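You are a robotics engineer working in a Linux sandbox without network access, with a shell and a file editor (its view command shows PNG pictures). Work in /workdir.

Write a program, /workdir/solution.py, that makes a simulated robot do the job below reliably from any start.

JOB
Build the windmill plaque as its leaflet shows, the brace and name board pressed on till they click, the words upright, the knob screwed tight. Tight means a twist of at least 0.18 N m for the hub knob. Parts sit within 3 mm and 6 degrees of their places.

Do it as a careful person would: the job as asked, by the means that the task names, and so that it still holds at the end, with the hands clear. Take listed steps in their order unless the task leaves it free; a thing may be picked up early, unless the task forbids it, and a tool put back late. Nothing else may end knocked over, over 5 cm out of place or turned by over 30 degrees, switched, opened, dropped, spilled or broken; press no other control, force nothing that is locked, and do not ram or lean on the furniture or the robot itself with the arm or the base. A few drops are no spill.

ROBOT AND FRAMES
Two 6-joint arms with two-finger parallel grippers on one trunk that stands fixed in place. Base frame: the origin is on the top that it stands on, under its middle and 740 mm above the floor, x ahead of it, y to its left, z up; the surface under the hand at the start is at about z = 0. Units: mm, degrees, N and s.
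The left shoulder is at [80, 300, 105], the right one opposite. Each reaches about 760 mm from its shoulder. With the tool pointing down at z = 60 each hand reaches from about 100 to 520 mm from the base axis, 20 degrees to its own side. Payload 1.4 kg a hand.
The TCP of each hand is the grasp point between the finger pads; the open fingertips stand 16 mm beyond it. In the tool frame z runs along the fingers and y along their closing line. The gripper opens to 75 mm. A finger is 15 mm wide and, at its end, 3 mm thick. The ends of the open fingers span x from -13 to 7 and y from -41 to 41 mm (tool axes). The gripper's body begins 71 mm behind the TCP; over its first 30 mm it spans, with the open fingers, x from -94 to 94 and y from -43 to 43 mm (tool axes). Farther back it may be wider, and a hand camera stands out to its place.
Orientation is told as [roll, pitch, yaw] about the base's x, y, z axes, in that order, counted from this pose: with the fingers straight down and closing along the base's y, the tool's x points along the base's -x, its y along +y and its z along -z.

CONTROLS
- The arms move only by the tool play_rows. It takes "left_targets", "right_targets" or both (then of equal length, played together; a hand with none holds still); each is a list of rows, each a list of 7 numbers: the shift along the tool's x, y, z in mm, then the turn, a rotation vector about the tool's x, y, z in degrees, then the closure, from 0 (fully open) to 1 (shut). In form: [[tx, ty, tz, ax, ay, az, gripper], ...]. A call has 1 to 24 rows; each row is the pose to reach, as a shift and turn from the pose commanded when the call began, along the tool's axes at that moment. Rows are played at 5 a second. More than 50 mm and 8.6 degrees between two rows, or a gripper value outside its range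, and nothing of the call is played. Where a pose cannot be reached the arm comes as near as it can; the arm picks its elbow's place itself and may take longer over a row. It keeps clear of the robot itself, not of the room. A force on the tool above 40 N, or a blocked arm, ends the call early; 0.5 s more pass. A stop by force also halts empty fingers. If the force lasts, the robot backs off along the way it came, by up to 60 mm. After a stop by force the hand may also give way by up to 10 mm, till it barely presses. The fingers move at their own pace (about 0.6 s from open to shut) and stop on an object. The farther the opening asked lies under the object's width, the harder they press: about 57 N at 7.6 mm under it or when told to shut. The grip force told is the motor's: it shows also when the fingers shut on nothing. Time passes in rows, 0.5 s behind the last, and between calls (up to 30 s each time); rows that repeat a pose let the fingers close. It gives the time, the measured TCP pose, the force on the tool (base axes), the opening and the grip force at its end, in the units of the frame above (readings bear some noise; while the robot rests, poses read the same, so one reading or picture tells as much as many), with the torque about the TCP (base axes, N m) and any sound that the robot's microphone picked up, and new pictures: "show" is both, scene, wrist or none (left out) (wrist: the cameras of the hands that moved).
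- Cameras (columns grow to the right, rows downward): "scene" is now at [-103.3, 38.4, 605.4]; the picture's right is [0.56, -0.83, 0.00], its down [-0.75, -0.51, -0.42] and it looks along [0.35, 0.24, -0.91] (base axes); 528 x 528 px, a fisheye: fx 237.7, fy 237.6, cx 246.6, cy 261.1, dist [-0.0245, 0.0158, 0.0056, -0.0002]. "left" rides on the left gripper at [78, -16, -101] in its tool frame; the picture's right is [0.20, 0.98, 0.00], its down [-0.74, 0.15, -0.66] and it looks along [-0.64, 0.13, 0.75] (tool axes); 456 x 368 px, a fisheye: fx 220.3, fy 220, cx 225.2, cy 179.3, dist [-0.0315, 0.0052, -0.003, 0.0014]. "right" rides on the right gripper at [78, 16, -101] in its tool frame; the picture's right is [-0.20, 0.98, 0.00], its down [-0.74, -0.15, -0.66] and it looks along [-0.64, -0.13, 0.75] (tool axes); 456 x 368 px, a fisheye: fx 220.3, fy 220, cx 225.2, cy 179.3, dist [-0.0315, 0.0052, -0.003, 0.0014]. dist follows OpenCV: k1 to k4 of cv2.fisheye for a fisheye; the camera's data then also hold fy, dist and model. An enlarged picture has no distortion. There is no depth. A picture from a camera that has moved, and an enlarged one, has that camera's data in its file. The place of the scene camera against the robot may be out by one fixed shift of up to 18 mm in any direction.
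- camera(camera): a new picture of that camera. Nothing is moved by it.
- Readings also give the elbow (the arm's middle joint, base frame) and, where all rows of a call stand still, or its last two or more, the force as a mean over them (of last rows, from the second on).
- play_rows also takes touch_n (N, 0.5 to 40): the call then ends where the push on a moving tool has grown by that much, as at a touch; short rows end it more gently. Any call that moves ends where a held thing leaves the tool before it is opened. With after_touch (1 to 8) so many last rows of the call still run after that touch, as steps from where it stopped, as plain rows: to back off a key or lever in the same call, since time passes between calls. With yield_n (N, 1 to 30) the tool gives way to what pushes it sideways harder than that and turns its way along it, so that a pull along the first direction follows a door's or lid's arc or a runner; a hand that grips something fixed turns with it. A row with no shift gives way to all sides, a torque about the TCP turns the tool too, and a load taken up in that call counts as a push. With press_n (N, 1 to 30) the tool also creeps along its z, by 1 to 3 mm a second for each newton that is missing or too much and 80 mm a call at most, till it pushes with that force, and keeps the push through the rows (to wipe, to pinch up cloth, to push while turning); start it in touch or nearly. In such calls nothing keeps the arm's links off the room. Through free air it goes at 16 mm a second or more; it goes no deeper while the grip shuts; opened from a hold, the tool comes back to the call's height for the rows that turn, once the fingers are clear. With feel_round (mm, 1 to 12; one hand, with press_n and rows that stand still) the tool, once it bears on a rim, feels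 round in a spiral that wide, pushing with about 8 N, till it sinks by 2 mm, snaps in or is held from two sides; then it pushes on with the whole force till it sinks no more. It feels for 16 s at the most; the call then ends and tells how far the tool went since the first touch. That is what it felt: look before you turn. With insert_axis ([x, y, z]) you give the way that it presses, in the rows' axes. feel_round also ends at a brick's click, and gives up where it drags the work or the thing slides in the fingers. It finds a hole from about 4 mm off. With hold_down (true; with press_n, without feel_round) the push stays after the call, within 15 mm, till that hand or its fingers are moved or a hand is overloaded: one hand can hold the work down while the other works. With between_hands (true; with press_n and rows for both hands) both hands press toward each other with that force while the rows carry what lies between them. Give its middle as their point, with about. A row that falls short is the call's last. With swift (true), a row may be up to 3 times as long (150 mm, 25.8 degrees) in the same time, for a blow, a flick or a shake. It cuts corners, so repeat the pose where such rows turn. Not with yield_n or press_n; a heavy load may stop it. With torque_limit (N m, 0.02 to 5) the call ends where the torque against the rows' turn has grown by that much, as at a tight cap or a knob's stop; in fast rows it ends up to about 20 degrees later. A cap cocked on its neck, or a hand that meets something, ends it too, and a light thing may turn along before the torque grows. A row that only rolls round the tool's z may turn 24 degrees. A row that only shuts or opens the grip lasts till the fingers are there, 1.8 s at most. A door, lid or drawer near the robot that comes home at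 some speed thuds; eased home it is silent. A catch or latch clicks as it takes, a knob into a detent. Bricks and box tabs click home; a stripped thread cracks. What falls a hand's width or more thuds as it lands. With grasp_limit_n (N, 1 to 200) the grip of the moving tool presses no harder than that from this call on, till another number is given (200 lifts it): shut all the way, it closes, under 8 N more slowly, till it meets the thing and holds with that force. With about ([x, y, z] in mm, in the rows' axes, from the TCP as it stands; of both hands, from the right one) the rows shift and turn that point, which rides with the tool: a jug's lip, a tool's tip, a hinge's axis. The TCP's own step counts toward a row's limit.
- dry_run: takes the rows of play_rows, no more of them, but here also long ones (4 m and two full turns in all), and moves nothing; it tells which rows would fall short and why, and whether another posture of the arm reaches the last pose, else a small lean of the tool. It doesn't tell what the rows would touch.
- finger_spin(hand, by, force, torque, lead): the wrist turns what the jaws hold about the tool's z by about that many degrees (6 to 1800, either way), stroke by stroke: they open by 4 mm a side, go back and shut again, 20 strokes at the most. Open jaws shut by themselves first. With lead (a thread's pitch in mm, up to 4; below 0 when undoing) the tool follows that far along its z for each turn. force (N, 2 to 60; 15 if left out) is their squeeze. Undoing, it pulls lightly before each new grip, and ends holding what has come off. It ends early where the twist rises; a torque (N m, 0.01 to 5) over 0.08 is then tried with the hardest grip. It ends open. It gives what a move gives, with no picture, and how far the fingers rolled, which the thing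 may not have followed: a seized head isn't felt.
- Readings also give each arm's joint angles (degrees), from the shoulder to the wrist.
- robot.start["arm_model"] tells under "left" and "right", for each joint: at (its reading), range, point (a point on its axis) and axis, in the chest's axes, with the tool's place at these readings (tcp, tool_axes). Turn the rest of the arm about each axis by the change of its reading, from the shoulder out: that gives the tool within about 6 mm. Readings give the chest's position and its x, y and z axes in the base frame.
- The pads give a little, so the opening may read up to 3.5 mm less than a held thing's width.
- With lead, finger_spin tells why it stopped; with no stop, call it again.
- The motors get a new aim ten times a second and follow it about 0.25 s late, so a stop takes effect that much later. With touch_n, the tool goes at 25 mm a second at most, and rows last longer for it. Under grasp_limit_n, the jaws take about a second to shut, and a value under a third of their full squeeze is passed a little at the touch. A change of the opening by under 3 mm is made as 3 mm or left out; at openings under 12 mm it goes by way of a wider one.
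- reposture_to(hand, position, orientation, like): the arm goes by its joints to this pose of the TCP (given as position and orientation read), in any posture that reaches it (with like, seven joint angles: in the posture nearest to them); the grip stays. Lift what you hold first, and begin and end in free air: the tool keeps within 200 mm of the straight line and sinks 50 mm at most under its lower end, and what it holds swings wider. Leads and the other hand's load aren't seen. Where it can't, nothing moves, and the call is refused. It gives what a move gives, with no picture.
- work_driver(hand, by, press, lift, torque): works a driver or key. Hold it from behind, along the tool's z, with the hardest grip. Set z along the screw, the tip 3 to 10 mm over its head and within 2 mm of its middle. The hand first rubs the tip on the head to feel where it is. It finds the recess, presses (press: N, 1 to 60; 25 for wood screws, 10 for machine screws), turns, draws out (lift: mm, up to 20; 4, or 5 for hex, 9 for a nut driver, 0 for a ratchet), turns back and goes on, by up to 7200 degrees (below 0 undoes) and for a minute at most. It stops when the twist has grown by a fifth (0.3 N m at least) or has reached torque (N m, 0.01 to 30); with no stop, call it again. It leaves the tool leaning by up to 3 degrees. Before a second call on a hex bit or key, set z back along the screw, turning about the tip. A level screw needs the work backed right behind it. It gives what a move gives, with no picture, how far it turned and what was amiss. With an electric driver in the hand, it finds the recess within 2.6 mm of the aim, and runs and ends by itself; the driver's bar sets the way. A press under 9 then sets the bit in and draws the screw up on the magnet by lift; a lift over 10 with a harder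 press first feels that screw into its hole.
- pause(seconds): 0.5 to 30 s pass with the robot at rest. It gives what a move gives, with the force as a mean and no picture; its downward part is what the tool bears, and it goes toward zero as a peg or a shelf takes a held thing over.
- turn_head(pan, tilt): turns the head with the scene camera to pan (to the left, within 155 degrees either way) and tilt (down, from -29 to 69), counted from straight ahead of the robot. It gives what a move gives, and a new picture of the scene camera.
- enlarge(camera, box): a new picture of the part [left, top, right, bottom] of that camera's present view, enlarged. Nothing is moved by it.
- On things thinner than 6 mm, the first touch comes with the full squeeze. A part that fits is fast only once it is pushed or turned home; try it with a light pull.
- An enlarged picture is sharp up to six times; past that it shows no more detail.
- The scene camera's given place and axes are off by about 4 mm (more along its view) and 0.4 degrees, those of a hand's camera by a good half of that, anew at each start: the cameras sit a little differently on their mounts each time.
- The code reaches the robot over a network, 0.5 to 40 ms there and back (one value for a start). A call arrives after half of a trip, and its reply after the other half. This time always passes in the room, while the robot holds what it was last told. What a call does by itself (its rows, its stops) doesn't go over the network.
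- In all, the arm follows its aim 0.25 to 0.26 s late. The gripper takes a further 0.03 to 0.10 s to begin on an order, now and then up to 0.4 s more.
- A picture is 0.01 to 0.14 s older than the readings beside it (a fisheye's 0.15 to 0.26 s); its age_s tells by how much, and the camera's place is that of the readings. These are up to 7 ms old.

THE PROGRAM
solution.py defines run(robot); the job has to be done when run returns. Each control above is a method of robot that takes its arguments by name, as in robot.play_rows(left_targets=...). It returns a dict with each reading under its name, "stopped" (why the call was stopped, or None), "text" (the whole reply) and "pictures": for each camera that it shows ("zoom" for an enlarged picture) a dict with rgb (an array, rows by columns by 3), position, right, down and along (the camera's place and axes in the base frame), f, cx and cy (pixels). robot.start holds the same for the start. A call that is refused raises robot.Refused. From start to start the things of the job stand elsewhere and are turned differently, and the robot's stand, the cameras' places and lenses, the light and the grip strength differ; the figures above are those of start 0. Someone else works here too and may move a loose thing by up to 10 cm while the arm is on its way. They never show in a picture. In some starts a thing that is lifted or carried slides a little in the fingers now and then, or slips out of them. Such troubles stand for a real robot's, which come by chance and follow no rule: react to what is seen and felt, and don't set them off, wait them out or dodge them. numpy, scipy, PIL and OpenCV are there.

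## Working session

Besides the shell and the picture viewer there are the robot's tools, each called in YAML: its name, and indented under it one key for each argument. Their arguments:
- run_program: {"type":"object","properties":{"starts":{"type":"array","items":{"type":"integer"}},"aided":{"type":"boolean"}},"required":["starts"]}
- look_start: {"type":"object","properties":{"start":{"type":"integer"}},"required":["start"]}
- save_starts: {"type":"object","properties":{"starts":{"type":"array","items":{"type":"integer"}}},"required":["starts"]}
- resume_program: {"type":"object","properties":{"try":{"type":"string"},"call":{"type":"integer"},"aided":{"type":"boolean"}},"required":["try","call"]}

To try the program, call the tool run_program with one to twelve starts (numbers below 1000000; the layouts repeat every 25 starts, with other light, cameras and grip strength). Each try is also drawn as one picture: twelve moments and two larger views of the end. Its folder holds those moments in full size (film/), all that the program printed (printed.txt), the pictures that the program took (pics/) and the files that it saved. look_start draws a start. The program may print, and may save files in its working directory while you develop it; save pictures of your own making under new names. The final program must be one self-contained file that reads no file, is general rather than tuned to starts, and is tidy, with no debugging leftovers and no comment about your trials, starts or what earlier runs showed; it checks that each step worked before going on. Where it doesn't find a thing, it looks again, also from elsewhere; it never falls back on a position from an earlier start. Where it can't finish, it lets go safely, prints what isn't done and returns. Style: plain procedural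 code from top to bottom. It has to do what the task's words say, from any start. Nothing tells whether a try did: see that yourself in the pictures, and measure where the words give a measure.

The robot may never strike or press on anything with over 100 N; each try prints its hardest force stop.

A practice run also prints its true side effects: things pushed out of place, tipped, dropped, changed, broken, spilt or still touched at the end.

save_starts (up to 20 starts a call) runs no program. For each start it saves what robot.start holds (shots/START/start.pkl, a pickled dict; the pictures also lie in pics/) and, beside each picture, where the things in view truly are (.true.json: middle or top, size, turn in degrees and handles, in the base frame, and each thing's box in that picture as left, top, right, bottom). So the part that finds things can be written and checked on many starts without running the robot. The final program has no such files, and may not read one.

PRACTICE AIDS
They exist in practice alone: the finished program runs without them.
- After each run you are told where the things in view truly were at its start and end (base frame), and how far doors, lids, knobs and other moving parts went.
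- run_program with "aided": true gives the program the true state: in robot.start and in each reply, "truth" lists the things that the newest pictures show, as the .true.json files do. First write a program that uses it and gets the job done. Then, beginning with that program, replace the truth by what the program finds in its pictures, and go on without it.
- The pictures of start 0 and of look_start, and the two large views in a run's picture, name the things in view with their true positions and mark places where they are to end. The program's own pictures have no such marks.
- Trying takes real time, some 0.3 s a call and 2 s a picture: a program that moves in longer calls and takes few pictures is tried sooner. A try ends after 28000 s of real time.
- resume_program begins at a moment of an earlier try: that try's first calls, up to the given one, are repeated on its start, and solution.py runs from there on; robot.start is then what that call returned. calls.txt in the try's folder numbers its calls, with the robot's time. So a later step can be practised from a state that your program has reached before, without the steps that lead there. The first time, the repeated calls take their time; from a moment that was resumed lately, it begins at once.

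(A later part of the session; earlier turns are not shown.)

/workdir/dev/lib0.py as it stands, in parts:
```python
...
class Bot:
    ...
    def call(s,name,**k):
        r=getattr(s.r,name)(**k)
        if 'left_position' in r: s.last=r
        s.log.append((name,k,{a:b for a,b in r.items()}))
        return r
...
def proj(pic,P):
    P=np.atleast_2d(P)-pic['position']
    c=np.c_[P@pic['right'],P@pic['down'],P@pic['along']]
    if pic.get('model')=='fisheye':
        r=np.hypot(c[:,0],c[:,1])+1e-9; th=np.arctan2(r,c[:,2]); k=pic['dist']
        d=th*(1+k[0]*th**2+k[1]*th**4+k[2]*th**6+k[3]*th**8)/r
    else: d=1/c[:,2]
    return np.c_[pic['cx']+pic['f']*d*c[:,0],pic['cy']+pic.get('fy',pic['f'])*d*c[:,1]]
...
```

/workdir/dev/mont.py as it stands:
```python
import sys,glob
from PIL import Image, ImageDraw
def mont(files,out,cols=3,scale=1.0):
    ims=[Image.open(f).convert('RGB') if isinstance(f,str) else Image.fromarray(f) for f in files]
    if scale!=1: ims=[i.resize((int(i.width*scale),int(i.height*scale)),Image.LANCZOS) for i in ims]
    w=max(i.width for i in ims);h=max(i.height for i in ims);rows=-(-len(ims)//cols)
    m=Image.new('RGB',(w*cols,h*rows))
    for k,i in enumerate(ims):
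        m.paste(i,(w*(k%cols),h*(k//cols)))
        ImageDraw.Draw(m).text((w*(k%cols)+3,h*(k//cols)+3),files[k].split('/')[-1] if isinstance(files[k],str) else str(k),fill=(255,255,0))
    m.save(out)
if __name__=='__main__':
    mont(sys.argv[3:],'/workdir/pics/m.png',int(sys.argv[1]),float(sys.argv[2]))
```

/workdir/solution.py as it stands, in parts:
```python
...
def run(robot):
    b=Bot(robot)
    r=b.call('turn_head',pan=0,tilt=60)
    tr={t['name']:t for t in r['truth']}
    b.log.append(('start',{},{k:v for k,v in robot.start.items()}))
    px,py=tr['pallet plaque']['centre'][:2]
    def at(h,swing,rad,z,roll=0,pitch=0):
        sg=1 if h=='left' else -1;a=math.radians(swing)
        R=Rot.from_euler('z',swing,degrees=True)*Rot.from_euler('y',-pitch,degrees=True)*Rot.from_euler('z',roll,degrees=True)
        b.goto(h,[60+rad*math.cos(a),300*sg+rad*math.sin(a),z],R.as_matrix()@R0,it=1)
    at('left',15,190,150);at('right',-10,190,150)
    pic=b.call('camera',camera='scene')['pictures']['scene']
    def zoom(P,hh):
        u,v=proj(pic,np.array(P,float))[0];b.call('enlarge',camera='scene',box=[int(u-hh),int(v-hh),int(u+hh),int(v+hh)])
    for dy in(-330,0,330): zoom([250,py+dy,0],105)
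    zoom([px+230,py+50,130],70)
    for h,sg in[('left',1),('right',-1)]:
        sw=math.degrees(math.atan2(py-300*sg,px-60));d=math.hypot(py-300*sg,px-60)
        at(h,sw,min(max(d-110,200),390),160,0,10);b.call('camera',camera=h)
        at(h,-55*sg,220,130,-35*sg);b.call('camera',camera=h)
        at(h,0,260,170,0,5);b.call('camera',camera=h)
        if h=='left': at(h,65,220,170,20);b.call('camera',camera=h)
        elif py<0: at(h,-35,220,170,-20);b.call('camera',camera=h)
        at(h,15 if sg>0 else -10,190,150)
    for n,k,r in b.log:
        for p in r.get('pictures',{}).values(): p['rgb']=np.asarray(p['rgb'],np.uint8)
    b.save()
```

run_program:
  starts: [0,2,3,4,6,8,10,11,12,15,16,19]
  aided: true

```text
start 0: the program crashed; ended at 5 s after 7 calls; force stops 0; side effects: none; picture: runs/009_start0/film.png
truly, at the start (base frame, mm): pallet plaque middle [334.0, 199.0, 52.0], turned -91.0 degrees; tower leg middle [427.0, 398.0, 15.0], turned -2.0 degrees; tower leg middle [512.0, 294.0, 15.0], turned -95.0 degrees; slotted wheel middle [506.0, 550.0, 17.0], turned -22.0 degrees; red windmill sail middle [173.0, -18.0, 19.0], turned -34.0 degrees; silver windmill sail middle [469.0, -4.0, 19.0], turned -86.0 degrees; red windmill sail middle [189.0, -141.0, 19.0], turned -41.0 degrees; silver windmill sail middle [297.0, -1.0, 19.0], turned -90.0 degrees; red windmill sail middle [301.0, -228.0, 19.0], turned -165.0 degrees; silver windmill sail middle [384.0, -111.0, 19.0], turned -95.0 degrees; red windmill sail middle [382.0, -2.0, 19.0], turned -96.0 degrees; silver windmill sail middle [453.0, -226.0, 19.0], turned -4.0 degrees; white hub cover middle [156.0, 556.0, 10.0], turned -158.0 degrees; tower brace middle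 [302.0, 394.0, 15.0], turned -87.0 degrees; red name board middle [200.0, 402.0, 15.0], turned -155.0 degrees; hub knob middle [260.0, 593.0, 24.0], turned -51.0 degrees
truly, at the end (base frame, mm): pallet plaque middle [334.0, 199.0, 52.0], turned -91.0 degrees; tower leg middle [427.0, 398.0, 15.0], turned -2.0 degrees; tower leg middle [512.0, 294.0, 15.0], turned -95.0 degrees; slotted wheel middle [506.0, 550.0, 17.0], turned -22.0 degrees; red windmill sail middle [173.0, -18.0, 19.0], turned -34.0 degrees; silver windmill sail middle [469.0, -4.0, 19.0], turned -86.0 degrees; red windmill sail middle [189.0, -141.0, 19.0], turned -41.0 degrees; silver windmill sail middle [297.0, -1.0, 19.0], turned -90.0 degrees; red windmill sail middle [301.0, -228.0, 19.0], turned -165.0 degrees; silver windmill sail middle [384.0, -111.0, 19.0], turned -95.0 degrees; red windmill sail middle [382.0, -2.0, 19.0], turned -96.0 degrees; silver windmill sail middle [453.0, -226.0, 19.0], turned -4.0 degrees; tower brace middle [302.0, 394.0, 15.0], turned -87.0 degrees; red name board middle [200.0, 402.0, 15.0], turned -155.0 degrees; hub knob middle [260.0, 593.0, 24.0], turned -51.0 degrees; green project board middle [344.0, 199.0, 5.0], turned -91.0 degrees
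Traceback (most recent call last):
  File "solution.py", line 17, in run
    for dy in(-330,0,330): zoom([250,py+dy,0],105)
                           ~~~~^^^^^^^^^^^^^^^^^^^
  File "solution.py", line 16, in zoom
    u,v=proj(pic,np.array(P,float))[0];b.call('enlarge',camera='scene',box=[int(u-hh),int(v-hh),int(u+hh),int(v+hh)])
                                       ~~~~~~^^^^^^^^^^^^^^^^^^^^^^^^^^^^^^^^^^^^^^^^^^^^^^^^^^^^^^^^^^^^^^^^^^^^^^^^
  File "/workdir/dev/lib0.py", line 12, in call
    r=getattr(s.r,name)(**k)
Refused: -11 is not a number from 0 to 528

start 2: the program ran to its end; ended at 33 s after 26 calls; force stops 0; side effects: none; picture: runs/009_start2/film.png
truly, at the start (base frame, mm): pallet plaque middle [340.0, -119.0, 52.0], turned -89.0 degrees; tower leg middle [428.0, 82.0, 15.0], turned 0.0 degrees; tower leg middle [428.0, 36.0, 15.0], turned 2.0 degrees; slotted wheel middle [465.0, 263.0, 17.0], turned -105.0 degrees; red windmill sail middle [206.0, -328.0, 19.0], turned 159.0 degrees; silver windmill sail middle [481.0, -318.0, 19.0], turned -84.0 degrees; red windmill sail middle [193.0, -448.0, 19.0], turned 86.0 degrees; silver windmill sail middle [309.0, -320.0, 19.0], turned -88.0 degrees; red windmill sail middle [320.0, -521.0, 19.0], turned 73.0 degrees; silver windmill sail middle [412.0, -430.0, 19.0], turned 82.0 degrees; red windmill sail middle [395.0, -319.0, 19.0], turned -94.0 degrees; silver windmill sail middle [517.0, -469.0, 19.0], turned 42.0 degrees; white hub cover middle [217.0, 284.0, 15.0], turned -45.0 degrees; tower brace middle [303.0, 75.0, 15.0], turned -85.0 degrees; red name board middle [204.0, 203.0, 15.0], turned -9.0 degrees; hub knob middle [220.0, 144.0, 24.0], turned 10.0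 degrees
truly, at the end (base frame, mm): pallet plaque middle [340.0, -119.0, 52.0], turned -89.0 degrees; tower leg middle [428.0, 82.0, 15.0], turned 0.0 degrees; tower leg middle [428.0, 36.0, 15.0], turned 2.0 degrees; slotted wheel middle [465.0, 263.0, 17.0], turned -105.0 degrees; red windmill sail middle [206.0, -328.0, 19.0], turned 159.0 degrees; silver windmill sail middle [481.0, -318.0, 19.0], turned -84.0 degrees; red windmill sail middle [193.0, -448.0, 19.0], turned 86.0 degrees; silver windmill sail middle [309.0, -320.0, 19.0], turned -88.0 degrees; red windmill sail middle [320.0, -521.0, 19.0], turned 73.0 degrees; silver windmill sail middle [412.0, -430.0, 19.0], turned 82.0 degrees; red windmill sail middle [395.0, -319.0, 19.0], turned -94.0 degrees; silver windmill sail middle [517.0, -469.0, 19.0], turned 42.0 degrees; white hub cover middle [217.0, 284.0, 15.0], turned -45.0 degrees; tower brace middle [303.0, 75.0, 15.0], turned -85.0 degrees; red name board middle [204.0, 203.0, 15.0], turned -9.0 degrees; hub knob middle [220.0, 144.0, 24.0], turned 10.0 degrees

start 3: the program crashed; ended at 5 s after 7 calls; force stops 0; side effects: none; picture: runs/009_start3/film.png
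truly, at the start (base frame, mm): pallet plaque middle [295.0, 236.0, 52.0], turned -90.0 degrees; tower leg middle [384.0, 438.0, 15.0], turned -1.0 degrees; tower leg middle [384.0, 392.0, 15.0], turned 1.0 degrees; slotted wheel middle [467.0, 587.0, 17.0], turned -138.0 degrees; red windmill sail middle [-7.0, 122.0, 10.0], turned 42.0 degrees; silver windmill sail middle [436.0, 37.0, 19.0], turned -85.0 degrees; red windmill sail middle [319.0, -209.0, 12.0], turned 168.0 degrees; silver windmill sail middle [263.0, 36.0, 19.0], turned -89.0 degrees; red windmill sail middle [152.0, -188.0, 19.0], turned 174.0 degrees; silver windmill sail middle [264.0, -67.0, 19.0], turned -170.0 degrees; red windmill sail middle [349.0, 37.0, 19.0], turned -95.0 degrees; silver windmill sail middle [475.0, -166.0, 19.0], turned 51.0 degrees; white hub cover middle [51.0, 546.0, 6.0], turned -111.0 degrees; tower brace middle [259.0, 431.0, 15.0], turned -86.0 degrees; red name board middle [243.0, 576.0, 15.0], turned -93.0 degrees; hub knob middle [159.0, 637.0, 24.0], turned -144.0 degrees
truly, at the end (base frame, mm): pallet plaque middle [295.0, 236.0, 52.0], turned -90.0 degrees; tower leg middle [384.0, 438.0, 15.0], turned -1.0 degrees; tower leg middle [384.0, 392.0, 15.0], turned 1.0 degrees; slotted wheel middle [467.0, 587.0, 17.0], turned -138.0 degrees; red windmill sail middle [-7.0, 122.0, 10.0], turned 42.0 degrees; silver windmill sail middle [436.0, 37.0, 19.0], turned -85.0 degrees; red windmill sail middle [319.0, -209.0, 12.0], turned 168.0 degrees; silver windmill sail middle [263.0, 36.0, 19.0], turned -89.0 degrees; red windmill sail middle [152.0, -188.0, 19.0], turned 174.0 degrees; silver windmill sail middle [264.0, -67.0, 19.0], turned -170.0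 degrees; red windmill sail middle [349.0, 37.0, 19.0], turned -95.0 degrees; silver windmill sail middle [475.0, -166.0, 19.0], turned 51.0 degrees; white hub cover middle [51.0, 546.0, 6.0], turned -111.0 degrees; tower brace middle [259.0, 431.0, 15.0], turned -86.0 degrees; red name board middle [243.0, 576.0, 15.0], turned -93.0 degrees; green project board middle [305.0, 236.0, 5.0], turned -90.0 degrees
Traceback (most recent call last):
  File "solution.py", line 17, in run
    for dy in(-330,0,330): zoom([250,py+dy,0],105)
                           ~~~~^^^^^^^^^^^^^^^^^^^
  File "solution.py", line 16, in zoom
    u,v=proj(pic,np.array(P,float))[0];b.call('enlarge',camera='scene',box=[int(u-hh),int(v-hh),int(u+hh),int(v+hh)])
                                       ~~~~~~^^^^^^^^^^^^^^^^^^^^^^^^^^^^^^^^^^^^^^^^^^^^^^^^^^^^^^^^^^^^^^^^^^^^^^^^
  File "/workdir/dev/lib0.py", line 12, in call
    r=getattr(s.r,name)(**k)
Refused: -19 is not a number from 0 to 528

start 4: the program ran to its end; ended at 33 s after 26 calls; force stops 0; side effects: none; picture: runs/009_start4/film.png
truly, at the start (base frame, mm): pallet plaque middle [340.0, -70.0, 52.0], turned -90.0 degrees; tower leg middle [430.0, 131.0, 15.0], turned -1.0 degrees; tower leg middle [496.0, 179.0, 15.0], turned -1.0 degrees; slotted wheel middle [475.0, 317.0, 17.0], turned 54.0 degrees; red windmill sail middle [175.0, -242.0, 18.0], turned -9.0 degrees; silver windmill sail middle [479.0, -270.0, 19.0], turned -85.0 degrees; red windmill sail middle [190.0, -405.0, 19.0], turned 141.0 degrees; silver windmill sail middle [307.0, -270.0, 19.0], turned -89.0 degrees; red windmill sail middle [351.0, -488.0, 19.0], turned -176.0 degrees; silver windmill sail middle [393.0, -400.0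, 19.0], turned -93.0 degrees; red windmill sail middle [401.0, -290.0, 19.0], turned 78.0 degrees; silver windmill sail middle [524.0, -435.0, 18.0], turned 45.0 degrees; white hub cover middle [167.0, 237.0, 12.0], turned -154.0 degrees; tower brace middle [305.0, 125.0, 15.0], turned -86.0 degrees; red name board middle [212.0, 333.0, 15.0], turned -175.0 degrees; hub knob middle [64.0, 83.0, 15.0], turned -161.0 degrees
truly, at the end (base frame, mm): pallet plaque middle [340.0, -70.0, 52.0], turned -90.0 degrees; tower leg middle [430.0, 131.0, 15.0], turned -1.0 degrees; tower leg middle [496.0, 179.0, 15.0], turned -1.0 degrees; slotted wheel middle [475.0, 317.0, 17.0], turned 54.0 degrees; red windmill sail middle [175.0, -242.0, 18.0], turned -9.0 degrees; silver windmill sail middle [479.0, -270.0, 19.0], turned -85.0 degrees; red windmill sail middle [190.0, -405.0, 19.0], turned 141.0 degrees; silver windmill sail middle [307.0, -270.0, 19.0], turned -89.0 degrees; red windmill sail middle [351.0, -488.0, 19.0], turned -176.0 degrees; silver windmill sail middle [393.0, -400.0, 19.0], turned -93.0 degrees; red windmill sail middle [401.0, -290.0, 19.0], turned 78.0 degrees; silver windmill sail middle [524.0, -435.0, 18.0], turned 45.0 degrees; white hub cover middle [167.0, 237.0, 12.0], turned -154.0 degrees; tower brace middle [305.0, 125.0, 15.0], turned -86.0 degrees; red name board middle [212.0, 333.0, 15.0], turned -175.0 degrees; hub knob middle [64.0, 83.0, 15.0], turned -161.0 degrees

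start 6: the program ran to its end; ended at 32 s after 26 calls; force stops 0; side effects: none; picture: runs/009_start6/film.png
truly, at the start (base frame, mm): pallet plaque middle [340.0, -120.0, 52.0], turned -90.0 degrees; tower leg middle [430.0, 81.0, 15.0], turned -1.0 degrees; tower leg middle [430.0, 35.0, 15.0], turned 1.0 degrees; slotted wheel middle [459.0, 213.0, 17.0], turned 11.0 degrees; red windmill sail middle [238.0, -378.0, 19.0], turned 88.0 degrees; silver windmill sail middle [479.0, -320.0, 19.0], turned -85.0 degrees; red windmill sail middle [195.0, -474.0, 19.0], turned 5.0 degrees; silver windmill sail middle [307.0, -320.0, 19.0], turned -89.0 degrees; red windmill sail middle [322.0, -492.0, 19.0], turned -89.0 degrees; silver windmill sail middle [393.0, -450.0, 19.0], turned -93.0 degrees; red windmill sail middle [393.0, -320.0, 19.0], turned -95.0 degrees; silver windmill sail middle [505.0, -490.0, 19.0], turned 150.0 degrees; white hub cover middle [52.0, 136.0, 6.0], turned 84.0 degrees; tower brace middle [305.0, 75.0, 15.0], turned -86.0 degrees; red name board middle [189.0, 267.0, 15.0], turned -170.0 degrees; hub knob middle [126.0, 8.0, 15.0], turned -116.0 degrees
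truly, at the end (base frame, mm): pallet plaque middle [370.0, -113.0, 52.0], turned -90.0 degrees; tower leg middle [430.0, 81.0, 15.0], turned -1.0 degrees; tower leg middle [430.0, 35.0, 15.0], turned 1.0 degrees; slotted wheel middle [459.0, 213.0, 17.0], turned 11.0 degrees; red windmill sail middle [238.0, -378.0, 19.0], turned 88.0 degrees; silver windmill sail middle [479.0, -320.0, 19.0], turned -85.0 degrees; red windmill sail middle [195.0, -474.0, 19.0], turned 5.0 degrees; silver windmill sail middle [307.0, -320.0, 19.0], turned -89.0 degrees; red windmill sail middle [322.0, -492.0, 19.0], turned -89.0 degrees; silver windmill sail middle [393.0, -450.0, 19.0], turned -93.0 degrees; red windmill sail middle [393.0, -320.0, 19.0], turned -95.0 degrees; silver windmill sail middle [505.0, -490.0, 19.0], turned 150.0 degrees; white hub cover middle [52.0, 136.0, 6.0], turned 84.0 degrees; tower brace middle [305.0, 75.0, 15.0], turned -86.0 degrees; red name board middle [189.0, 267.0, 15.0], turned -170.0 degrees; hub knob middle [126.0, 8.0, 15.0], turned -116.0 degrees

start 8: the program crashed; ended at 6 s after 7 calls; force stops 0; side effects: none; picture: runs/009_start8/film.png
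truly, at the start (base frame, mm): pallet plaque middle [293.0, 224.0, 52.0], turned -90.0 degrees; tower leg middle [383.0, 425.0, 15.0], turned -1.0 degrees; tower leg middle [383.0, 379.0, 15.0], turned 1.0 degrees; slotted wheel middle [437.0, 619.0, 17.0], turned -142.0 degrees; red windmill sail middle [19.0, 96.0, 10.0], turned -16.0 degrees; silver windmill sail middle [427.0, -24.0, 19.0], turned 89.0 degrees; red windmill sail middle [128.0, -121.0, 17.0], turned 179.0 degrees; silver windmill sail middle [260.0, 24.0, 19.0], turned -89.0 degrees; red windmill sail middle [175.0, -212.0, 17.0], turned -14.0 degrees; silver windmill sail middle [311.0, -151.0, 19.0], turned -25.0 degrees; red windmill sail middle [346.0, 24.0, 19.0], turned -95.0 degrees; silver windmill sail middle [446.0, -159.0, 19.0], turned -85.0 degrees; white hub cover middle [4.0, 505.0, 6.0], turned -95.0 degrees; tower brace middle [258.0, 419.0, 15.0], turned -86.0 degrees; red name board middle [210.0, 609.0, 15.0], turned 59.0 degrees; green project board middle [303.0, 224.0, 5.0], turned -90.0 degrees
truly, at the end (base frame, mm): pallet plaque middle [293.0, 224.0, 52.0], turned -90.0 degrees; tower leg middle [383.0, 425.0, 15.0], turned -1.0 degrees; tower leg middle [383.0, 379.0, 15.0], turned 1.0 degrees; slotted wheel middle [437.0, 619.0, 17.0], turned -142.0 degrees; red windmill sail middle [19.0, 96.0, 10.0], turned -16.0 degrees; silver windmill sail middle [427.0, -24.0, 19.0], turned 89.0 degrees; red windmill sail middle [128.0, -121.0, 17.0], turned 179.0 degrees; silver windmill sail middle [260.0, 24.0, 19.0], turned -89.0 degrees; red windmill sail middle [175.0, -212.0, 17.0], turned -14.0 degrees; silver windmill sail middle [311.0, -151.0, 19.0], turned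 -25.0 degrees; red windmill sail middle [346.0, 24.0, 19.0], turned -95.0 degrees; silver windmill sail middle [446.0, -159.0, 19.0], turned -85.0 degrees; white hub cover middle [4.0, 505.0, 6.0], turned -95.0 degrees; tower brace middle [258.0, 419.0, 15.0], turned -86.0 degrees; red name board middle [210.0, 609.0, 15.0], turned 59.0 degrees; green project board middle [303.0, 224.0, 5.0], turned -90.0 degrees
Traceback (most recent call last):
  File "solution.py", line 17, in run
    for dy in(-330,0,330): zoom([250,py+dy,0],105)
                           ~~~~^^^^^^^^^^^^^^^^^^^
  File "solution.py", line 16, in zoom
    u,v=proj(pic,np.array(P,float))[0];b.call('enlarge',camera='scene',box=[int(u-hh),int(v-hh),int(u+hh),int(v+hh)])
                                       ~~~~~~^^^^^^^^^^^^^^^^^^^^^^^^^^^^^^^^^^^^^^^^^^^^^^^^^^^^^^^^^^^^^^^^^^^^^^^^
  File "/workdir/dev/lib0.py", line 12, in call
    r=getattr(s.r,name)(**k)
Refused: -16 is not a number from 0 to 528

start 10: the program crashed; ended at 5 s after 7 calls; force stops 0; side effects: none; picture: runs/009_start10/film.png
truly, at the start (base frame, mm): pallet plaque middle [359.0, 193.0, 52.0], turned 91.0 degrees; tower leg middle [409.0, 380.0, 15.0], turned -179.0 degrees; tower leg middle [430.0, 335.0, 15.0], turned 1.0 degrees; slotted wheel middle [483.0, 507.0, 17.0], turned 5.0 degrees; red windmill sail middle [94.0, 69.0, 10.0], turned -90.0 degrees; silver windmill sail middle [479.0, -20.0, 19.0], turned -85.0 degrees; red windmill sail middle [218.0, -203.0, 19.0], turned -126.0 degrees; silver windmill sail middle [307.0, -20.0, 19.0], turned -89.0 degrees; red windmill sail middle [307.0, -150.0, 19.0], turned -91.0 degrees; silver windmill sail middle [409.0, -225.0, 19.0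], turned 110.0 degrees; red windmill sail middle [393.0, -20.0, 19.0], turned -95.0 degrees; silver windmill sail middle [515.0, -194.0, 19.0], turned -101.0 degrees; white hub cover middle [202.0, 359.0, 15.0], turned 9.0 degrees; tower brace middle [305.0, 375.0, 15.0], turned -86.0 degrees; red name board middle [290.0, 520.0, 15.0], turned -93.0 degrees; hub knob middle [165.0, 488.0, 19.0], turned -107.0 degrees
truly, at the end (base frame, mm): pallet plaque middle [359.0, 193.0, 52.0], turned 91.0 degrees; tower leg middle [409.0, 380.0, 15.0], turned -179.0 degrees; tower leg middle [430.0, 335.0, 15.0], turned 1.0 degrees; slotted wheel middle [483.0, 507.0, 17.0], turned 5.0 degrees; red windmill sail middle [94.0, 69.0, 10.0], turned -90.0 degrees; silver windmill sail middle [479.0, -20.0, 19.0], turned -85.0 degrees; red windmill sail middle [218.0, -203.0, 19.0], turned -126.0 degrees; silver windmill sail middle [307.0, -20.0, 19.0], turned -89.0 degrees; red windmill sail middle [307.0, -150.0, 19.0], turned -91.0 degrees; silver windmill sail middle [409.0, -225.0, 19.0], turned 110.0 degrees; red windmill sail middle [393.0, -20.0, 19.0], turned -95.0 degrees; silver windmill sail middle [515.0, -194.0, 19.0], turned -101.0 degrees; white hub cover middle [202.0, 359.0, 15.0], turned 9.0 degrees; tower brace middle [305.0, 375.0, 15.0], turned -86.0 degrees; red name board middle [290.0, 520.0, 15.0], turned -93.0 degrees; green project board middle [350.0, 180.0, 5.0], turned -90.0 degrees
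Traceback (most recent call last):
  File "solution.py", line 17, in run
    for dy in(-330,0,330): zoom([250,py+dy,0],105)
                           ~~~~^^^^^^^^^^^^^^^^^^^
  File "solution.py", line 16, in zoom
    u,v=proj(pic,np.array(P,float))[0];b.call('enlarge',camera='scene',box=[int(u-hh),int(v-hh),int(u+hh),int(v+hh)])
                                       ~~~~~~^^^^^^^^^^^^^^^^^^^^^^^^^^^^^^^^^^^^^^^^^^^^^^^^^^^^^^^^^^^^^^^^^^^^^^^^
  File "/workdir/dev/lib0.py", line 12, in call
    r=getattr(s.r,name)(**k)
Refused: -10 is not a number from 0 to 528

start 11: the program crashed; ended at 5 s after 7 calls; force stops 0; side effects: none; picture: runs/009_start11/film.png
truly, at the start (base frame, mm): pallet plaque middle [333.0, 171.0, 52.0], turned -90.0 degrees; tower leg middle [437.0, 423.0, 15.0], turned -15.0 degrees; tower leg middle [445.0, 353.0, 15.0], turned -176.0 degrees; slotted wheel middle [432.0, 587.0, 17.0], turned 50.0 degrees; red windmill sail middle [146.0, -2.0, 11.0], turned 47.0 degrees; silver windmill sail middle [473.0, -28.0, 19.0], turned -85.0 degrees; red windmill sail middle [231.0, -230.0, 19.0], turned 60.0 degrees; silver windmill sail middle [301.0, -29.0, 19.0], turned -89.0 degrees; red windmill sail middle [371.0, -257.0, 19.0], turned -17.0 degrees; silver windmill sail middle [386.0, -159.0, 19.0], turned -93.0 degrees; red windmill sail middle [386.0, -29.0, 19.0], turned -95.0 degrees; silver windmill sail middle [499.0, -144.0, 19.0], turned 63.0 degrees; white hub cover middle [223.0, 388.0, 15.0], turned -130.0 degrees; tower brace middle [298.0, 366.0, 15.0], turned -86.0 degrees; red name board middle [61.0, 493.0, 6.0], turned -112.0 degrees; hub knob middle [234.0, 486.0, 24.0], turned 161.0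 degrees
truly, at the end (base frame, mm): pallet plaque middle [333.0, 171.0, 52.0], turned -90.0 degrees; tower leg middle [437.0, 423.0, 15.0], turned -15.0 degrees; tower leg middle [445.0, 353.0, 15.0], turned -176.0 degrees; slotted wheel middle [432.0, 587.0, 17.0], turned 50.0 degrees; red windmill sail middle [146.0, -2.0, 11.0], turned 47.0 degrees; silver windmill sail middle [473.0, -28.0, 19.0], turned -85.0 degrees; red windmill sail middle [231.0, -230.0, 19.0], turned 60.0 degrees; silver windmill sail middle [301.0, -29.0, 19.0], turned -89.0 degrees; red windmill sail middle [371.0, -257.0, 19.0], turned -17.0 degrees; silver windmill sail middle [386.0, -159.0, 19.0], turned -93.0 degrees; red windmill sail middle [386.0, -29.0, 19.0], turned -95.0 degrees; silver windmill sail middle [499.0, -144.0, 19.0], turned 63.0 degrees; white hub cover middle [223.0, 388.0, 15.0], turned -130.0 degrees; tower brace middle [298.0, 366.0, 15.0], turned -86.0 degrees; red name board middle [61.0, 493.0, 6.0], turned -112.0 degrees; hub knob middle [234.0, 486.0, 24.0], turned 161.0 degrees
Traceback (most recent call last):
  File "solution.py", line 17, in run
    for dy in(-330,0,330): zoom([250,py+dy,0],105)
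                           ~~~~^^^^^^^^^^^^^^^^^^^
  File "solution.py", line 16, in zoom
    u,v=proj(pic,np.array(P,float))[0];b.call('enlarge',camera='scene',box=[int(u-hh),int(v-hh),int(u+hh),int(v+hh)])
                                       ~~~~~~^^^^^^^^^^^^^^^^^^^^^^^^^^^^^^^^^^^^^^^^^^^^^^^^^^^^^^^^^^^^^^^^^^^^^^^^
  File "/workdir/dev/lib0.py", line 12, in call
    r=getattr(s.r,name)(**k)
Refused: -5 is not a number from 0 to 528

start 12: the program ran to its end; ended at 33 s after 26 calls; force stops 0; side effects: none; picture: runs/009_start12/film.png
truly, at the start (base frame, mm): pallet plaque middle [334.0, -111.0, 52.0], turned -89.0 degrees; tower leg middle [422.0, 91.0, 15.0], turned 0.0 degrees; tower leg middle [422.0, 45.0, 15.0], turned 2.0 degrees; slotted wheel middle [402.0, 275.0, 17.0], turned 103.0 degrees; red windmill sail middle [215.0, -321.0, 19.0], turned -125.0 degrees; silver windmill sail middle [475.0, -310.0, 19.0], turned -84.0 degrees; red windmill sail middle [373.0, -419.0, 19.0], turned 175.0 degrees; silver windmill sail middle [303.0, -312.0, 19.0], turned -88.0 degrees; red windmill sail middle [296.0, -516.0, 19.0], turned 99.0 degrees; silver windmill sail middle [402.0, -534.0, 19.0], turned -71.0 degrees; red windmill sail middle [388.0, -311.0, 19.0], turned -94.0 degrees; silver windmill sail middle [512.0, -489.0, 19.0], turned -26.0 degrees; white hub cover middle [230.0, 163.0, 15.0], turned -68.0 degrees; tower brace middle [297.0, 83.0, 15.0], turned -85.0 degrees; red name board middle [213.0, 275.0, 15.0], turned -134.0 degrees; hub knob middle [156.0, 178.0, 19.0], turned 159.0 degrees
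truly, at the end (base frame, mm): pallet plaque middle [334.0, -111.0, 52.0], turned -89.0 degrees; tower leg middle [422.0, 91.0, 15.0], turned 0.0 degrees; tower leg middle [422.0, 45.0, 15.0], turned 2.0 degrees; slotted wheel middle [402.0, 275.0, 17.0], turned 103.0 degrees; red windmill sail middle [215.0, -321.0, 19.0], turned -125.0 degrees; silver windmill sail middle [475.0, -310.0, 19.0], turned -84.0 degrees; red windmill sail middle [373.0, -419.0, 19.0], turned 175.0 degrees; silver windmill sail middle [303.0, -312.0, 19.0], turned -88.0 degrees; red windmill sail middle [296.0, -516.0, 19.0], turned 99.0 degrees; red windmill sail middle [388.0, -311.0, 19.0], turned -94.0 degrees; silver windmill sail middle [512.0, -489.0, 19.0], turned -26.0 degrees; white hub cover middle [230.0, 163.0, 15.0], turned -68.0 degrees; tower brace middle [297.0, 83.0, 15.0], turned -85.0 degrees; red name board middle [213.0, 275.0, 15.0], turned -134.0 degrees; hub knob middle [156.0, 178.0, 19.0], turned 159.0 degrees; tea towel middle [258.0, 493.0, 17.0], its own corners [[384.0, 495.0, 2.0], [289.0, 503.0, 1.0], [135.0, 425.0, 1.0], [207.0, 534.0, 15.0]], 19% lying open

start 15: the program ran to its end; ended at 33 s after 26 calls; force stops 0; side effects: none; picture: runs/009_start15/film.png
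truly, at the start (base frame, mm): pallet plaque middle [340.0, -120.0, 52.0], turned -90.0 degrees; tower leg middle [430.0, 81.0, 15.0], turned -1.0 degrees; tower leg middle [426.0, 126.0, 15.0], turned -170.0 degrees; slotted wheel middle [446.0, 292.0, 17.0], turned 3.0 degrees; red windmill sail middle [174.0, -334.0, 16.0], turned -88.0 degrees; silver windmill sail middle [479.0, -320.0, 19.0], turned -85.0 degrees; red windmill sail middle [184.0, -501.0, 19.0], turned 60.0 degrees; silver windmill sail middle [307.0, -320.0, 19.0], turned -89.0 degrees; red windmill sail middle [307.0, -450.0, 19.0], turned -91.0 degrees; silver windmill sail middle [393.0, -450.0, 19.0], turned -93.0 degrees; red windmill sail middle [393.0, -320.0, 19.0], turned -95.0 degrees; silver windmill sail middle [521.0, -508.0, 19.0], turned -148.0 degrees; white hub cover middle [122.0, 134.0, 6.0], turned -75.0 degrees; tower brace middle [305.0, 75.0, 15.0], turned -86.0 degrees; red name board middle [260.0, 294.0, 15.0], turned 100.0 degrees; hub knob middle [100.0, 18.0, 15.0], turned 155.0 degrees
truly, at the end (base frame, mm): pallet plaque middle [340.0, -120.0, 52.0], turned -90.0 degrees; tower leg middle [430.0, 81.0, 15.0], turned -1.0 degrees; tower leg middle [426.0, 126.0, 15.0], turned -170.0 degrees; slotted wheel middle [446.0, 292.0, 17.0], turned 3.0 degrees; red windmill sail middle [174.0, -334.0, 16.0], turned -88.0 degrees; silver windmill sail middle [479.0, -320.0, 19.0], turned -85.0 degrees; red windmill sail middle [184.0, -501.0, 19.0], turned 60.0 degrees; silver windmill sail middle [307.0, -320.0, 19.0], turned -89.0 degrees; red windmill sail middle [307.0, -450.0, 19.0], turned -91.0 degrees; silver windmill sail middle [393.0, -450.0, 19.0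], turned -93.0 degrees; red windmill sail middle [393.0, -320.0, 19.0], turned -95.0 degrees; silver windmill sail middle [521.0, -508.0, 19.0], turned -148.0 degrees; white hub cover middle [122.0, 134.0, 6.0], turned -75.0 degrees; tower brace middle [305.0, 75.0, 15.0], turned -86.0 degrees; red name board middle [260.0, 294.0, 15.0], turned 100.0 degrees; hub knob middle [100.0, 18.0, 15.0], turned 155.0 degrees

start 16: the program ran to its end; ended at 33 s after 26 calls; force stops 0; side effects: none; picture: runs/009_start16/film.png
truly, at the start (base frame, mm): pallet plaque middle [336.0, -70.0, 52.0], turned -89.0 degrees; tower leg middle [421.0, 133.0, 15.0], turned 0.0 degrees; tower leg middle [422.0, 87.0, 15.0], turned 2.0 degrees; slotted wheel middle [459.0, 344.0, 17.0], turned 68.0 degrees; red windmill sail middle [195.0, -272.0, 19.0], turned -73.0 degrees; silver windmill sail middle [480.0, -267.0, 19.0], turned -84.0 degrees; red windmill sail middle [186.0, -400.0, 19.0], turned 144.0 degrees; silver windmill sail middle [296.0, -287.0, 19.0], turned 24.0 degrees; red windmill sail middle [311.0, -401.0, 19.0], turned -90.0 degrees; silver windmill sail middle [392.0, -472.0, 19.0], turned 84.0 degrees; red windmill sail middle [393.0, -269.0, 19.0], turned -94.0 degrees; silver windmill sail middle [510.0, -392.0, 19.0], turned 39.0 degrees; white hub cover middle [154.0, 132.0, 11.0], turned 5.0 degrees; tower brace middle [296.0, 124.0, 15.0], turned -85.0 degrees; red name board middle [252.0, 272.0, 15.0], turned 58.0 degrees; hub knob middle [64.0, 95.0, 15.0], turned -137.0 degrees
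truly, at the end (base frame, mm): pallet plaque middle [336.0, -70.0, 52.0], turned -89.0 degrees; tower leg middle [421.0, 133.0, 15.0], turned 0.0 degrees; tower leg middle [422.0, 87.0, 15.0], turned 2.0 degrees; slotted wheel middle [459.0, 344.0, 17.0], turned 68.0 degrees; red windmill sail middle [195.0, -272.0, 19.0], turned -73.0 degrees; silver windmill sail middle [480.0, -267.0, 19.0], turned -84.0 degrees; red windmill sail middle [186.0, -400.0, 19.0], turned 144.0 degrees; silver windmill sail middle [296.0, -287.0, 19.0], turned 24.0 degrees; red windmill sail middle [311.0, -401.0, 19.0], turned -90.0 degrees; silver windmill sail middle [392.0, -472.0, 19.0], turned 84.0 degrees; red windmill sail middle [393.0, -269.0, 19.0], turned -94.0 degrees; silver windmill sail middle [510.0, -392.0, 19.0], turned 39.0 degrees; white hub cover middle [154.0, 132.0, 11.0], turned 5.0 degrees; tower brace middle [296.0, 124.0, 15.0], turned -85.0 degrees; red name board middle [252.0, 272.0, 15.0], turned 58.0 degrees; hub knob middle [64.0, 95.0, 15.0], turned -137.0 degrees

start 19: the program ran to its end; ended at 32 s after 26 calls; force stops 0; side effects: none; picture: runs/009_start19/film.png
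truly, at the start (base frame, mm): pallet plaque middle [340.0, -20.0, 52.0], turned -90.0 degrees; tower leg middle [430.0, 181.0, 15.0], turned -1.0 degrees; tower leg middle [430.0, 135.0, 15.0], turned 1.0 degrees; slotted wheel middle [484.0, 331.0, 17.0], turned 125.0 degrees; red windmill sail middle [148.0, -255.0, 10.0], turned 86.0 degrees; silver windmill sail middle [493.0, -243.0, 19.0], turned -89.0 degrees; red windmill sail middle [209.0, -382.0, 19.0], turned -68.0 degrees; silver windmill sail middle [307.0, -220.0, 19.0], turned -89.0 degrees; red windmill sail middle [309.0, -437.0, 19.0], turned -73.0 degrees; silver windmill sail middle [315.0, -323.0, 19.0], turned 172.0 degrees; red windmill sail middle [393.0, -220.0, 19.0], turned -95.0 degrees; silver windmill sail middle [513.0, -457.0, 16.0], turned 0.0 degrees; white hub cover middle [181.0, 349.0, 15.0], turned -172.0 degrees; tower brace middle [305.0, 175.0, 15.0], turned -86.0 degrees; red name board middle [71.0, 122.0, 6.0], turned -122.0 degrees; hub knob middle [167.0, 152.0, 19.0], turned -8.0 degrees
truly, at the end (base frame, mm): pallet plaque middle [340.0, -20.0, 52.0], turned -90.0 degrees; tower leg middle [430.0, 181.0, 15.0], turned -1.0 degrees; tower leg middle [430.0, 135.0, 15.0], turned 1.0 degrees; slotted wheel middle [484.0, 331.0, 17.0], turned 125.0 degrees; red windmill sail middle [148.0, -255.0, 10.0], turned 86.0 degrees; silver windmill sail middle [493.0, -243.0, 19.0], turned -89.0 degrees; red windmill sail middle [209.0, -382.0, 19.0], turned -68.0 degrees; silver windmill sail middle [307.0, -220.0, 19.0], turned -89.0 degrees; red windmill sail middle [309.0, -437.0, 19.0], turned -73.0 degrees; silver windmill sail middle [315.0, -323.0, 19.0],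 turned 172.0 degrees; red windmill sail middle [393.0, -220.0, 19.0], turned -95.0 degrees; silver windmill sail middle [513.0, -457.0, 16.0], turned 0.0 degrees; white hub cover middle [181.0, 349.0, 15.0], turned -172.0 degrees; tower brace middle [305.0, 175.0, 15.0], turned -86.0 degrees; red name board middle [71.0, 122.0, 6.0], turned -122.0 degrees; hub knob middle [167.0, 152.0, 19.0], turned -8.0 degrees
```

```bash
cd /workdir; python3 - <<'E'
s=open('solution.py').read()
s=s.replace("pic=b.call('camera',camera='scene')['pictures']['scene']","pic=b.call('turn_head',pan=math.degrees(math.atan2(py,700)),tilt=62)['pictures']['scene']")
s=s.replace("u,v=proj(pic,np.array(P,float))[0];","u,v=np.clip(proj(pic,np.array(P,float))[0],hh,528-hh);")
open('solution.py','w').write(s)
E
P=runs/009_start2/pics; ls $P | grep png | tr '\n' ' '; python3 dev/mont.py 4 0.75 $P/00[5-9]_*.png $P/01*.png $P/02*.png
```

```text
000_left.png 000_right.png 000_scene.png 001_scene.png 004_scene.png 005_zoom.png 006_zoom.png 007_zoom.png 008_zoom.png 010_left.png 013_left.png 015_left.png 018_left.png 022_right.png 024_right.png 027_right.png 029_right.png 
```

run_program:
  starts: [0,3,10,8]
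  aided: true

```text
start 0: the program ran to its end; ended at 31 s after 24 calls; force stops 0; side effects: none; picture: runs/010_start0/film.png
truly, at the start (base frame, mm): pallet plaque middle [334.0, 199.0, 52.0], turned -91.0 degrees; tower leg middle [427.0, 398.0, 15.0], turned -2.0 degrees; tower leg middle [512.0, 294.0, 15.0], turned -95.0 degrees; slotted wheel middle [506.0, 550.0, 17.0], turned -22.0 degrees; red windmill sail middle [173.0, -18.0, 19.0], turned -34.0 degrees; silver windmill sail middle [469.0, -4.0, 19.0], turned -86.0 degrees; red windmill sail middle [189.0, -141.0, 19.0], turned -41.0 degrees; silver windmill sail middle [297.0, -1.0, 19.0], turned -90.0 degrees; red windmill sail middle [301.0, -228.0, 19.0], turned -165.0 degrees; silver windmill sail middle [384.0, -111.0, 19.0], turned -95.0 degrees; red windmill sail middle [382.0, -2.0, 19.0], turned -96.0 degrees; silver windmill sail middle [453.0, -226.0, 19.0], turned -4.0 degrees; white hub cover middle [156.0, 556.0, 10.0], turned -158.0 degrees; tower brace middle [302.0, 394.0, 15.0], turned -87.0 degrees; red name board middle [200.0, 402.0, 15.0], turned -155.0 degrees; hub knob middle [260.0, 593.0, 24.0], turned -51.0 degrees
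truly, at the end (base frame, mm): pallet plaque middle [334.0, 199.0, 52.0], turned -91.0 degrees; tower leg middle [427.0, 398.0, 15.0], turned -2.0 degrees; tower leg middle [512.0, 294.0, 15.0], turned -95.0 degrees; slotted wheel middle [506.0, 550.0, 17.0], turned -22.0 degrees; red windmill sail middle [173.0, -18.0, 19.0], turned -34.0 degrees; silver windmill sail middle [469.0, -4.0, 19.0], turned -86.0 degrees; red windmill sail middle [189.0, -141.0, 19.0], turned -41.0 degrees; silver windmill sail middle [297.0, -1.0, 19.0], turned -90.0 degrees; red windmill sail middle [301.0, -228.0, 19.0], turned -165.0 degrees; silver windmill sail middle [384.0, -111.0, 19.0], turned -95.0 degrees; red windmill sail middle [382.0, -2.0, 19.0], turned -96.0 degrees; silver windmill sail middle [453.0, -226.0, 19.0], turned -4.0 degrees; white hub cover middle [156.0, 556.0, 10.0], turned -158.0 degrees; tower brace middle [302.0, 394.0, 15.0], turned -87.0 degrees; red name board middle [200.0, 402.0, 15.0], turned -155.0 degrees; hub knob middle [260.0, 593.0, 24.0], turned -51.0 degrees

start 3: the program ran to its end; ended at 32 s after 24 calls; force stops 0; side effects: none; picture: runs/010_start3/film.png
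truly, at the start (base frame, mm): pallet plaque middle [295.0, 236.0, 52.0], turned -90.0 degrees; tower leg middle [384.0, 438.0, 15.0], turned -1.0 degrees; tower leg middle [384.0, 392.0, 15.0], turned 1.0 degrees; slotted wheel middle [467.0, 587.0, 17.0], turned -138.0 degrees; red windmill sail middle [-7.0, 122.0, 10.0], turned 42.0 degrees; silver windmill sail middle [436.0, 37.0, 19.0], turned -85.0 degrees; red windmill sail middle [319.0, -209.0, 12.0], turned 168.0 degrees; silver windmill sail middle [263.0, 36.0, 19.0], turned -89.0 degrees; red windmill sail middle [152.0, -188.0, 19.0], turned 174.0 degrees; silver windmill sail middle [264.0, -67.0, 19.0], turned -170.0 degrees; red windmill sail middle [349.0, 37.0, 19.0], turned -95.0 degrees; silver windmill sail middle [475.0, -166.0, 19.0], turned 51.0 degrees; white hub cover middle [51.0, 546.0, 6.0], turned -111.0 degrees; tower brace middle [259.0, 431.0, 15.0], turned -86.0 degrees; red name board middle [243.0, 576.0, 15.0], turned -93.0 degrees; hub knob middle [159.0, 637.0, 24.0], turned -144.0 degrees
truly, at the end (base frame, mm): pallet plaque middle [295.0, 236.0, 52.0], turned -90.0 degrees; tower leg middle [384.0, 438.0, 15.0], turned -1.0 degrees; tower leg middle [384.0, 392.0, 15.0], turned 1.0 degrees; slotted wheel middle [467.0, 587.0, 17.0], turned -138.0 degrees; red windmill sail middle [-7.0, 122.0, 10.0], turned 42.0 degrees; silver windmill sail middle [436.0, 37.0, 19.0], turned -85.0 degrees; red windmill sail middle [319.0, -209.0, 12.0], turned 168.0 degrees; silver windmill sail middle [263.0, 36.0, 19.0], turned -89.0 degrees; red windmill sail middle [152.0, -188.0, 19.0], turned 174.0 degrees; silver windmill sail middle [264.0, -67.0, 19.0], turned -170.0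 degrees; red windmill sail middle [349.0, 37.0, 19.0], turned -95.0 degrees; silver windmill sail middle [475.0, -166.0, 19.0], turned 51.0 degrees; white hub cover middle [51.0, 546.0, 6.0], turned -111.0 degrees; tower brace middle [259.0, 431.0, 15.0], turned -86.0 degrees; red name board middle [243.0, 576.0, 15.0], turned -93.0 degrees; hub knob middle [159.0, 637.0, 24.0], turned -144.0 degrees

start 10: the program ran to its end; ended at 31 s after 24 calls; force stops 0; side effects: none; picture: runs/010_start10/film.png
truly, at the start (base frame, mm): pallet plaque middle [359.0, 193.0, 52.0], turned 91.0 degrees; tower leg middle [409.0, 380.0, 15.0], turned -179.0 degrees; tower leg middle [430.0, 335.0, 15.0], turned 1.0 degrees; slotted wheel middle [483.0, 507.0, 17.0], turned 5.0 degrees; red windmill sail middle [94.0, 69.0, 10.0], turned -90.0 degrees; silver windmill sail middle [479.0, -20.0, 19.0], turned -85.0 degrees; red windmill sail middle [218.0, -203.0, 19.0], turned -126.0 degrees; silver windmill sail middle [307.0, -20.0, 19.0], turned -89.0 degrees; red windmill sail middle [307.0, -150.0, 19.0], turned -91.0 degrees; silver windmill sail middle [409.0, -225.0, 19.0], turned 110.0 degrees; red windmill sail middle [393.0, -20.0, 19.0], turned -95.0 degrees; silver windmill sail middle [515.0, -194.0, 19.0], turned -101.0 degrees; white hub cover middle [202.0, 359.0, 15.0], turned 9.0 degrees; tower brace middle [305.0, 375.0, 15.0], turned -86.0 degrees; red name board middle [290.0, 520.0, 15.0], turned -93.0 degrees; hub knob middle [165.0, 488.0, 19.0], turned -107.0 degrees
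truly, at the end (base frame, mm): pallet plaque middle [359.0, 193.0, 52.0], turned 91.0 degrees; tower leg middle [409.0, 380.0, 15.0], turned -179.0 degrees; tower leg middle [430.0, 335.0, 15.0], turned 1.0 degrees; slotted wheel middle [483.0, 507.0, 17.0], turned 5.0 degrees; red windmill sail middle [94.0, 69.0, 10.0], turned -90.0 degrees; silver windmill sail middle [479.0, -20.0, 19.0], turned -85.0 degrees; red windmill sail middle [218.0, -203.0, 19.0], turned -126.0 degrees; silver windmill sail middle [307.0, -20.0, 19.0], turned -89.0 degrees; red windmill sail middle [307.0, -150.0, 19.0], turned -91.0 degrees; silver windmill sail middle [409.0, -225.0, 19.0], turned 110.0 degrees; red windmill sail middle [393.0, -20.0, 19.0], turned -95.0 degrees; silver windmill sail middle [515.0, -194.0, 19.0], turned -101.0 degrees; white hub cover middle [202.0, 359.0, 15.0], turned 9.0 degrees; tower brace middle [305.0, 375.0, 15.0], turned -86.0 degrees; red name board middle [290.0, 520.0, 15.0], turned -93.0 degrees; hub knob middle [165.0, 488.0, 19.0], turned -107.0 degrees

start 8: the program ran to its end; ended at 31 s after 24 calls; force stops 0; side effects: none; picture: runs/010_start8/film.png
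truly, at the start (base frame, mm): pallet plaque middle [293.0, 224.0, 52.0], turned -90.0 degrees; tower leg middle [383.0, 425.0, 15.0], turned -1.0 degrees; tower leg middle [383.0, 379.0, 15.0], turned 1.0 degrees; slotted wheel middle [437.0, 619.0, 17.0], turned -142.0 degrees; red windmill sail middle [19.0, 96.0, 10.0], turned -16.0 degrees; silver windmill sail middle [427.0, -24.0, 19.0], turned 89.0 degrees; red windmill sail middle [128.0, -121.0, 17.0], turned 179.0 degrees; silver windmill sail middle [260.0, 24.0, 19.0], turned -89.0 degrees; red windmill sail middle [175.0, -212.0, 17.0], turned -14.0 degrees; silver windmill sail middle [311.0, -151.0, 19.0], turned -25.0 degrees; red windmill sail middle [346.0, 24.0, 19.0], turned -95.0 degrees; silver windmill sail middle [446.0, -159.0, 19.0], turned -85.0 degrees; white hub cover middle [4.0, 505.0, 6.0], turned -95.0 degrees; tower brace middle [258.0, 419.0, 15.0], turned -86.0 degrees; red name board middle [210.0, 609.0, 15.0], turned 59.0 degrees; green project board middle [303.0, 224.0, 5.0], turned -90.0 degrees
truly, at the end (base frame, mm): pallet plaque middle [293.0, 224.0, 52.0], turned -90.0 degrees; tower leg middle [383.0, 425.0, 15.0], turned -1.0 degrees; tower leg middle [383.0, 379.0, 15.0], turned 1.0 degrees; slotted wheel middle [437.0, 619.0, 17.0], turned -142.0 degrees; red windmill sail middle [19.0, 96.0, 10.0], turned -16.0 degrees; silver windmill sail middle [427.0, -24.0, 19.0], turned 89.0 degrees; red windmill sail middle [128.0, -121.0, 17.0], turned 179.0 degrees; silver windmill sail middle [260.0, 24.0, 19.0], turned -89.0 degrees; red windmill sail middle [175.0, -212.0, 17.0], turned -14.0 degrees; silver windmill sail middle [311.0, -151.0, 19.0], turned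 -25.0 degrees; red windmill sail middle [346.0, 24.0, 19.0], turned -95.0 degrees; silver windmill sail middle [446.0, -159.0, 19.0], turned -85.0 degrees; white hub cover middle [4.0, 505.0, 6.0], turned -95.0 degrees; tower brace middle [258.0, 419.0, 15.0], turned -86.0 degrees; red name board middle [210.0, 609.0, 15.0], turned 59.0 degrees; hub knob middle [143.0, 418.0, 24.0], turned 121.0 degrees
```

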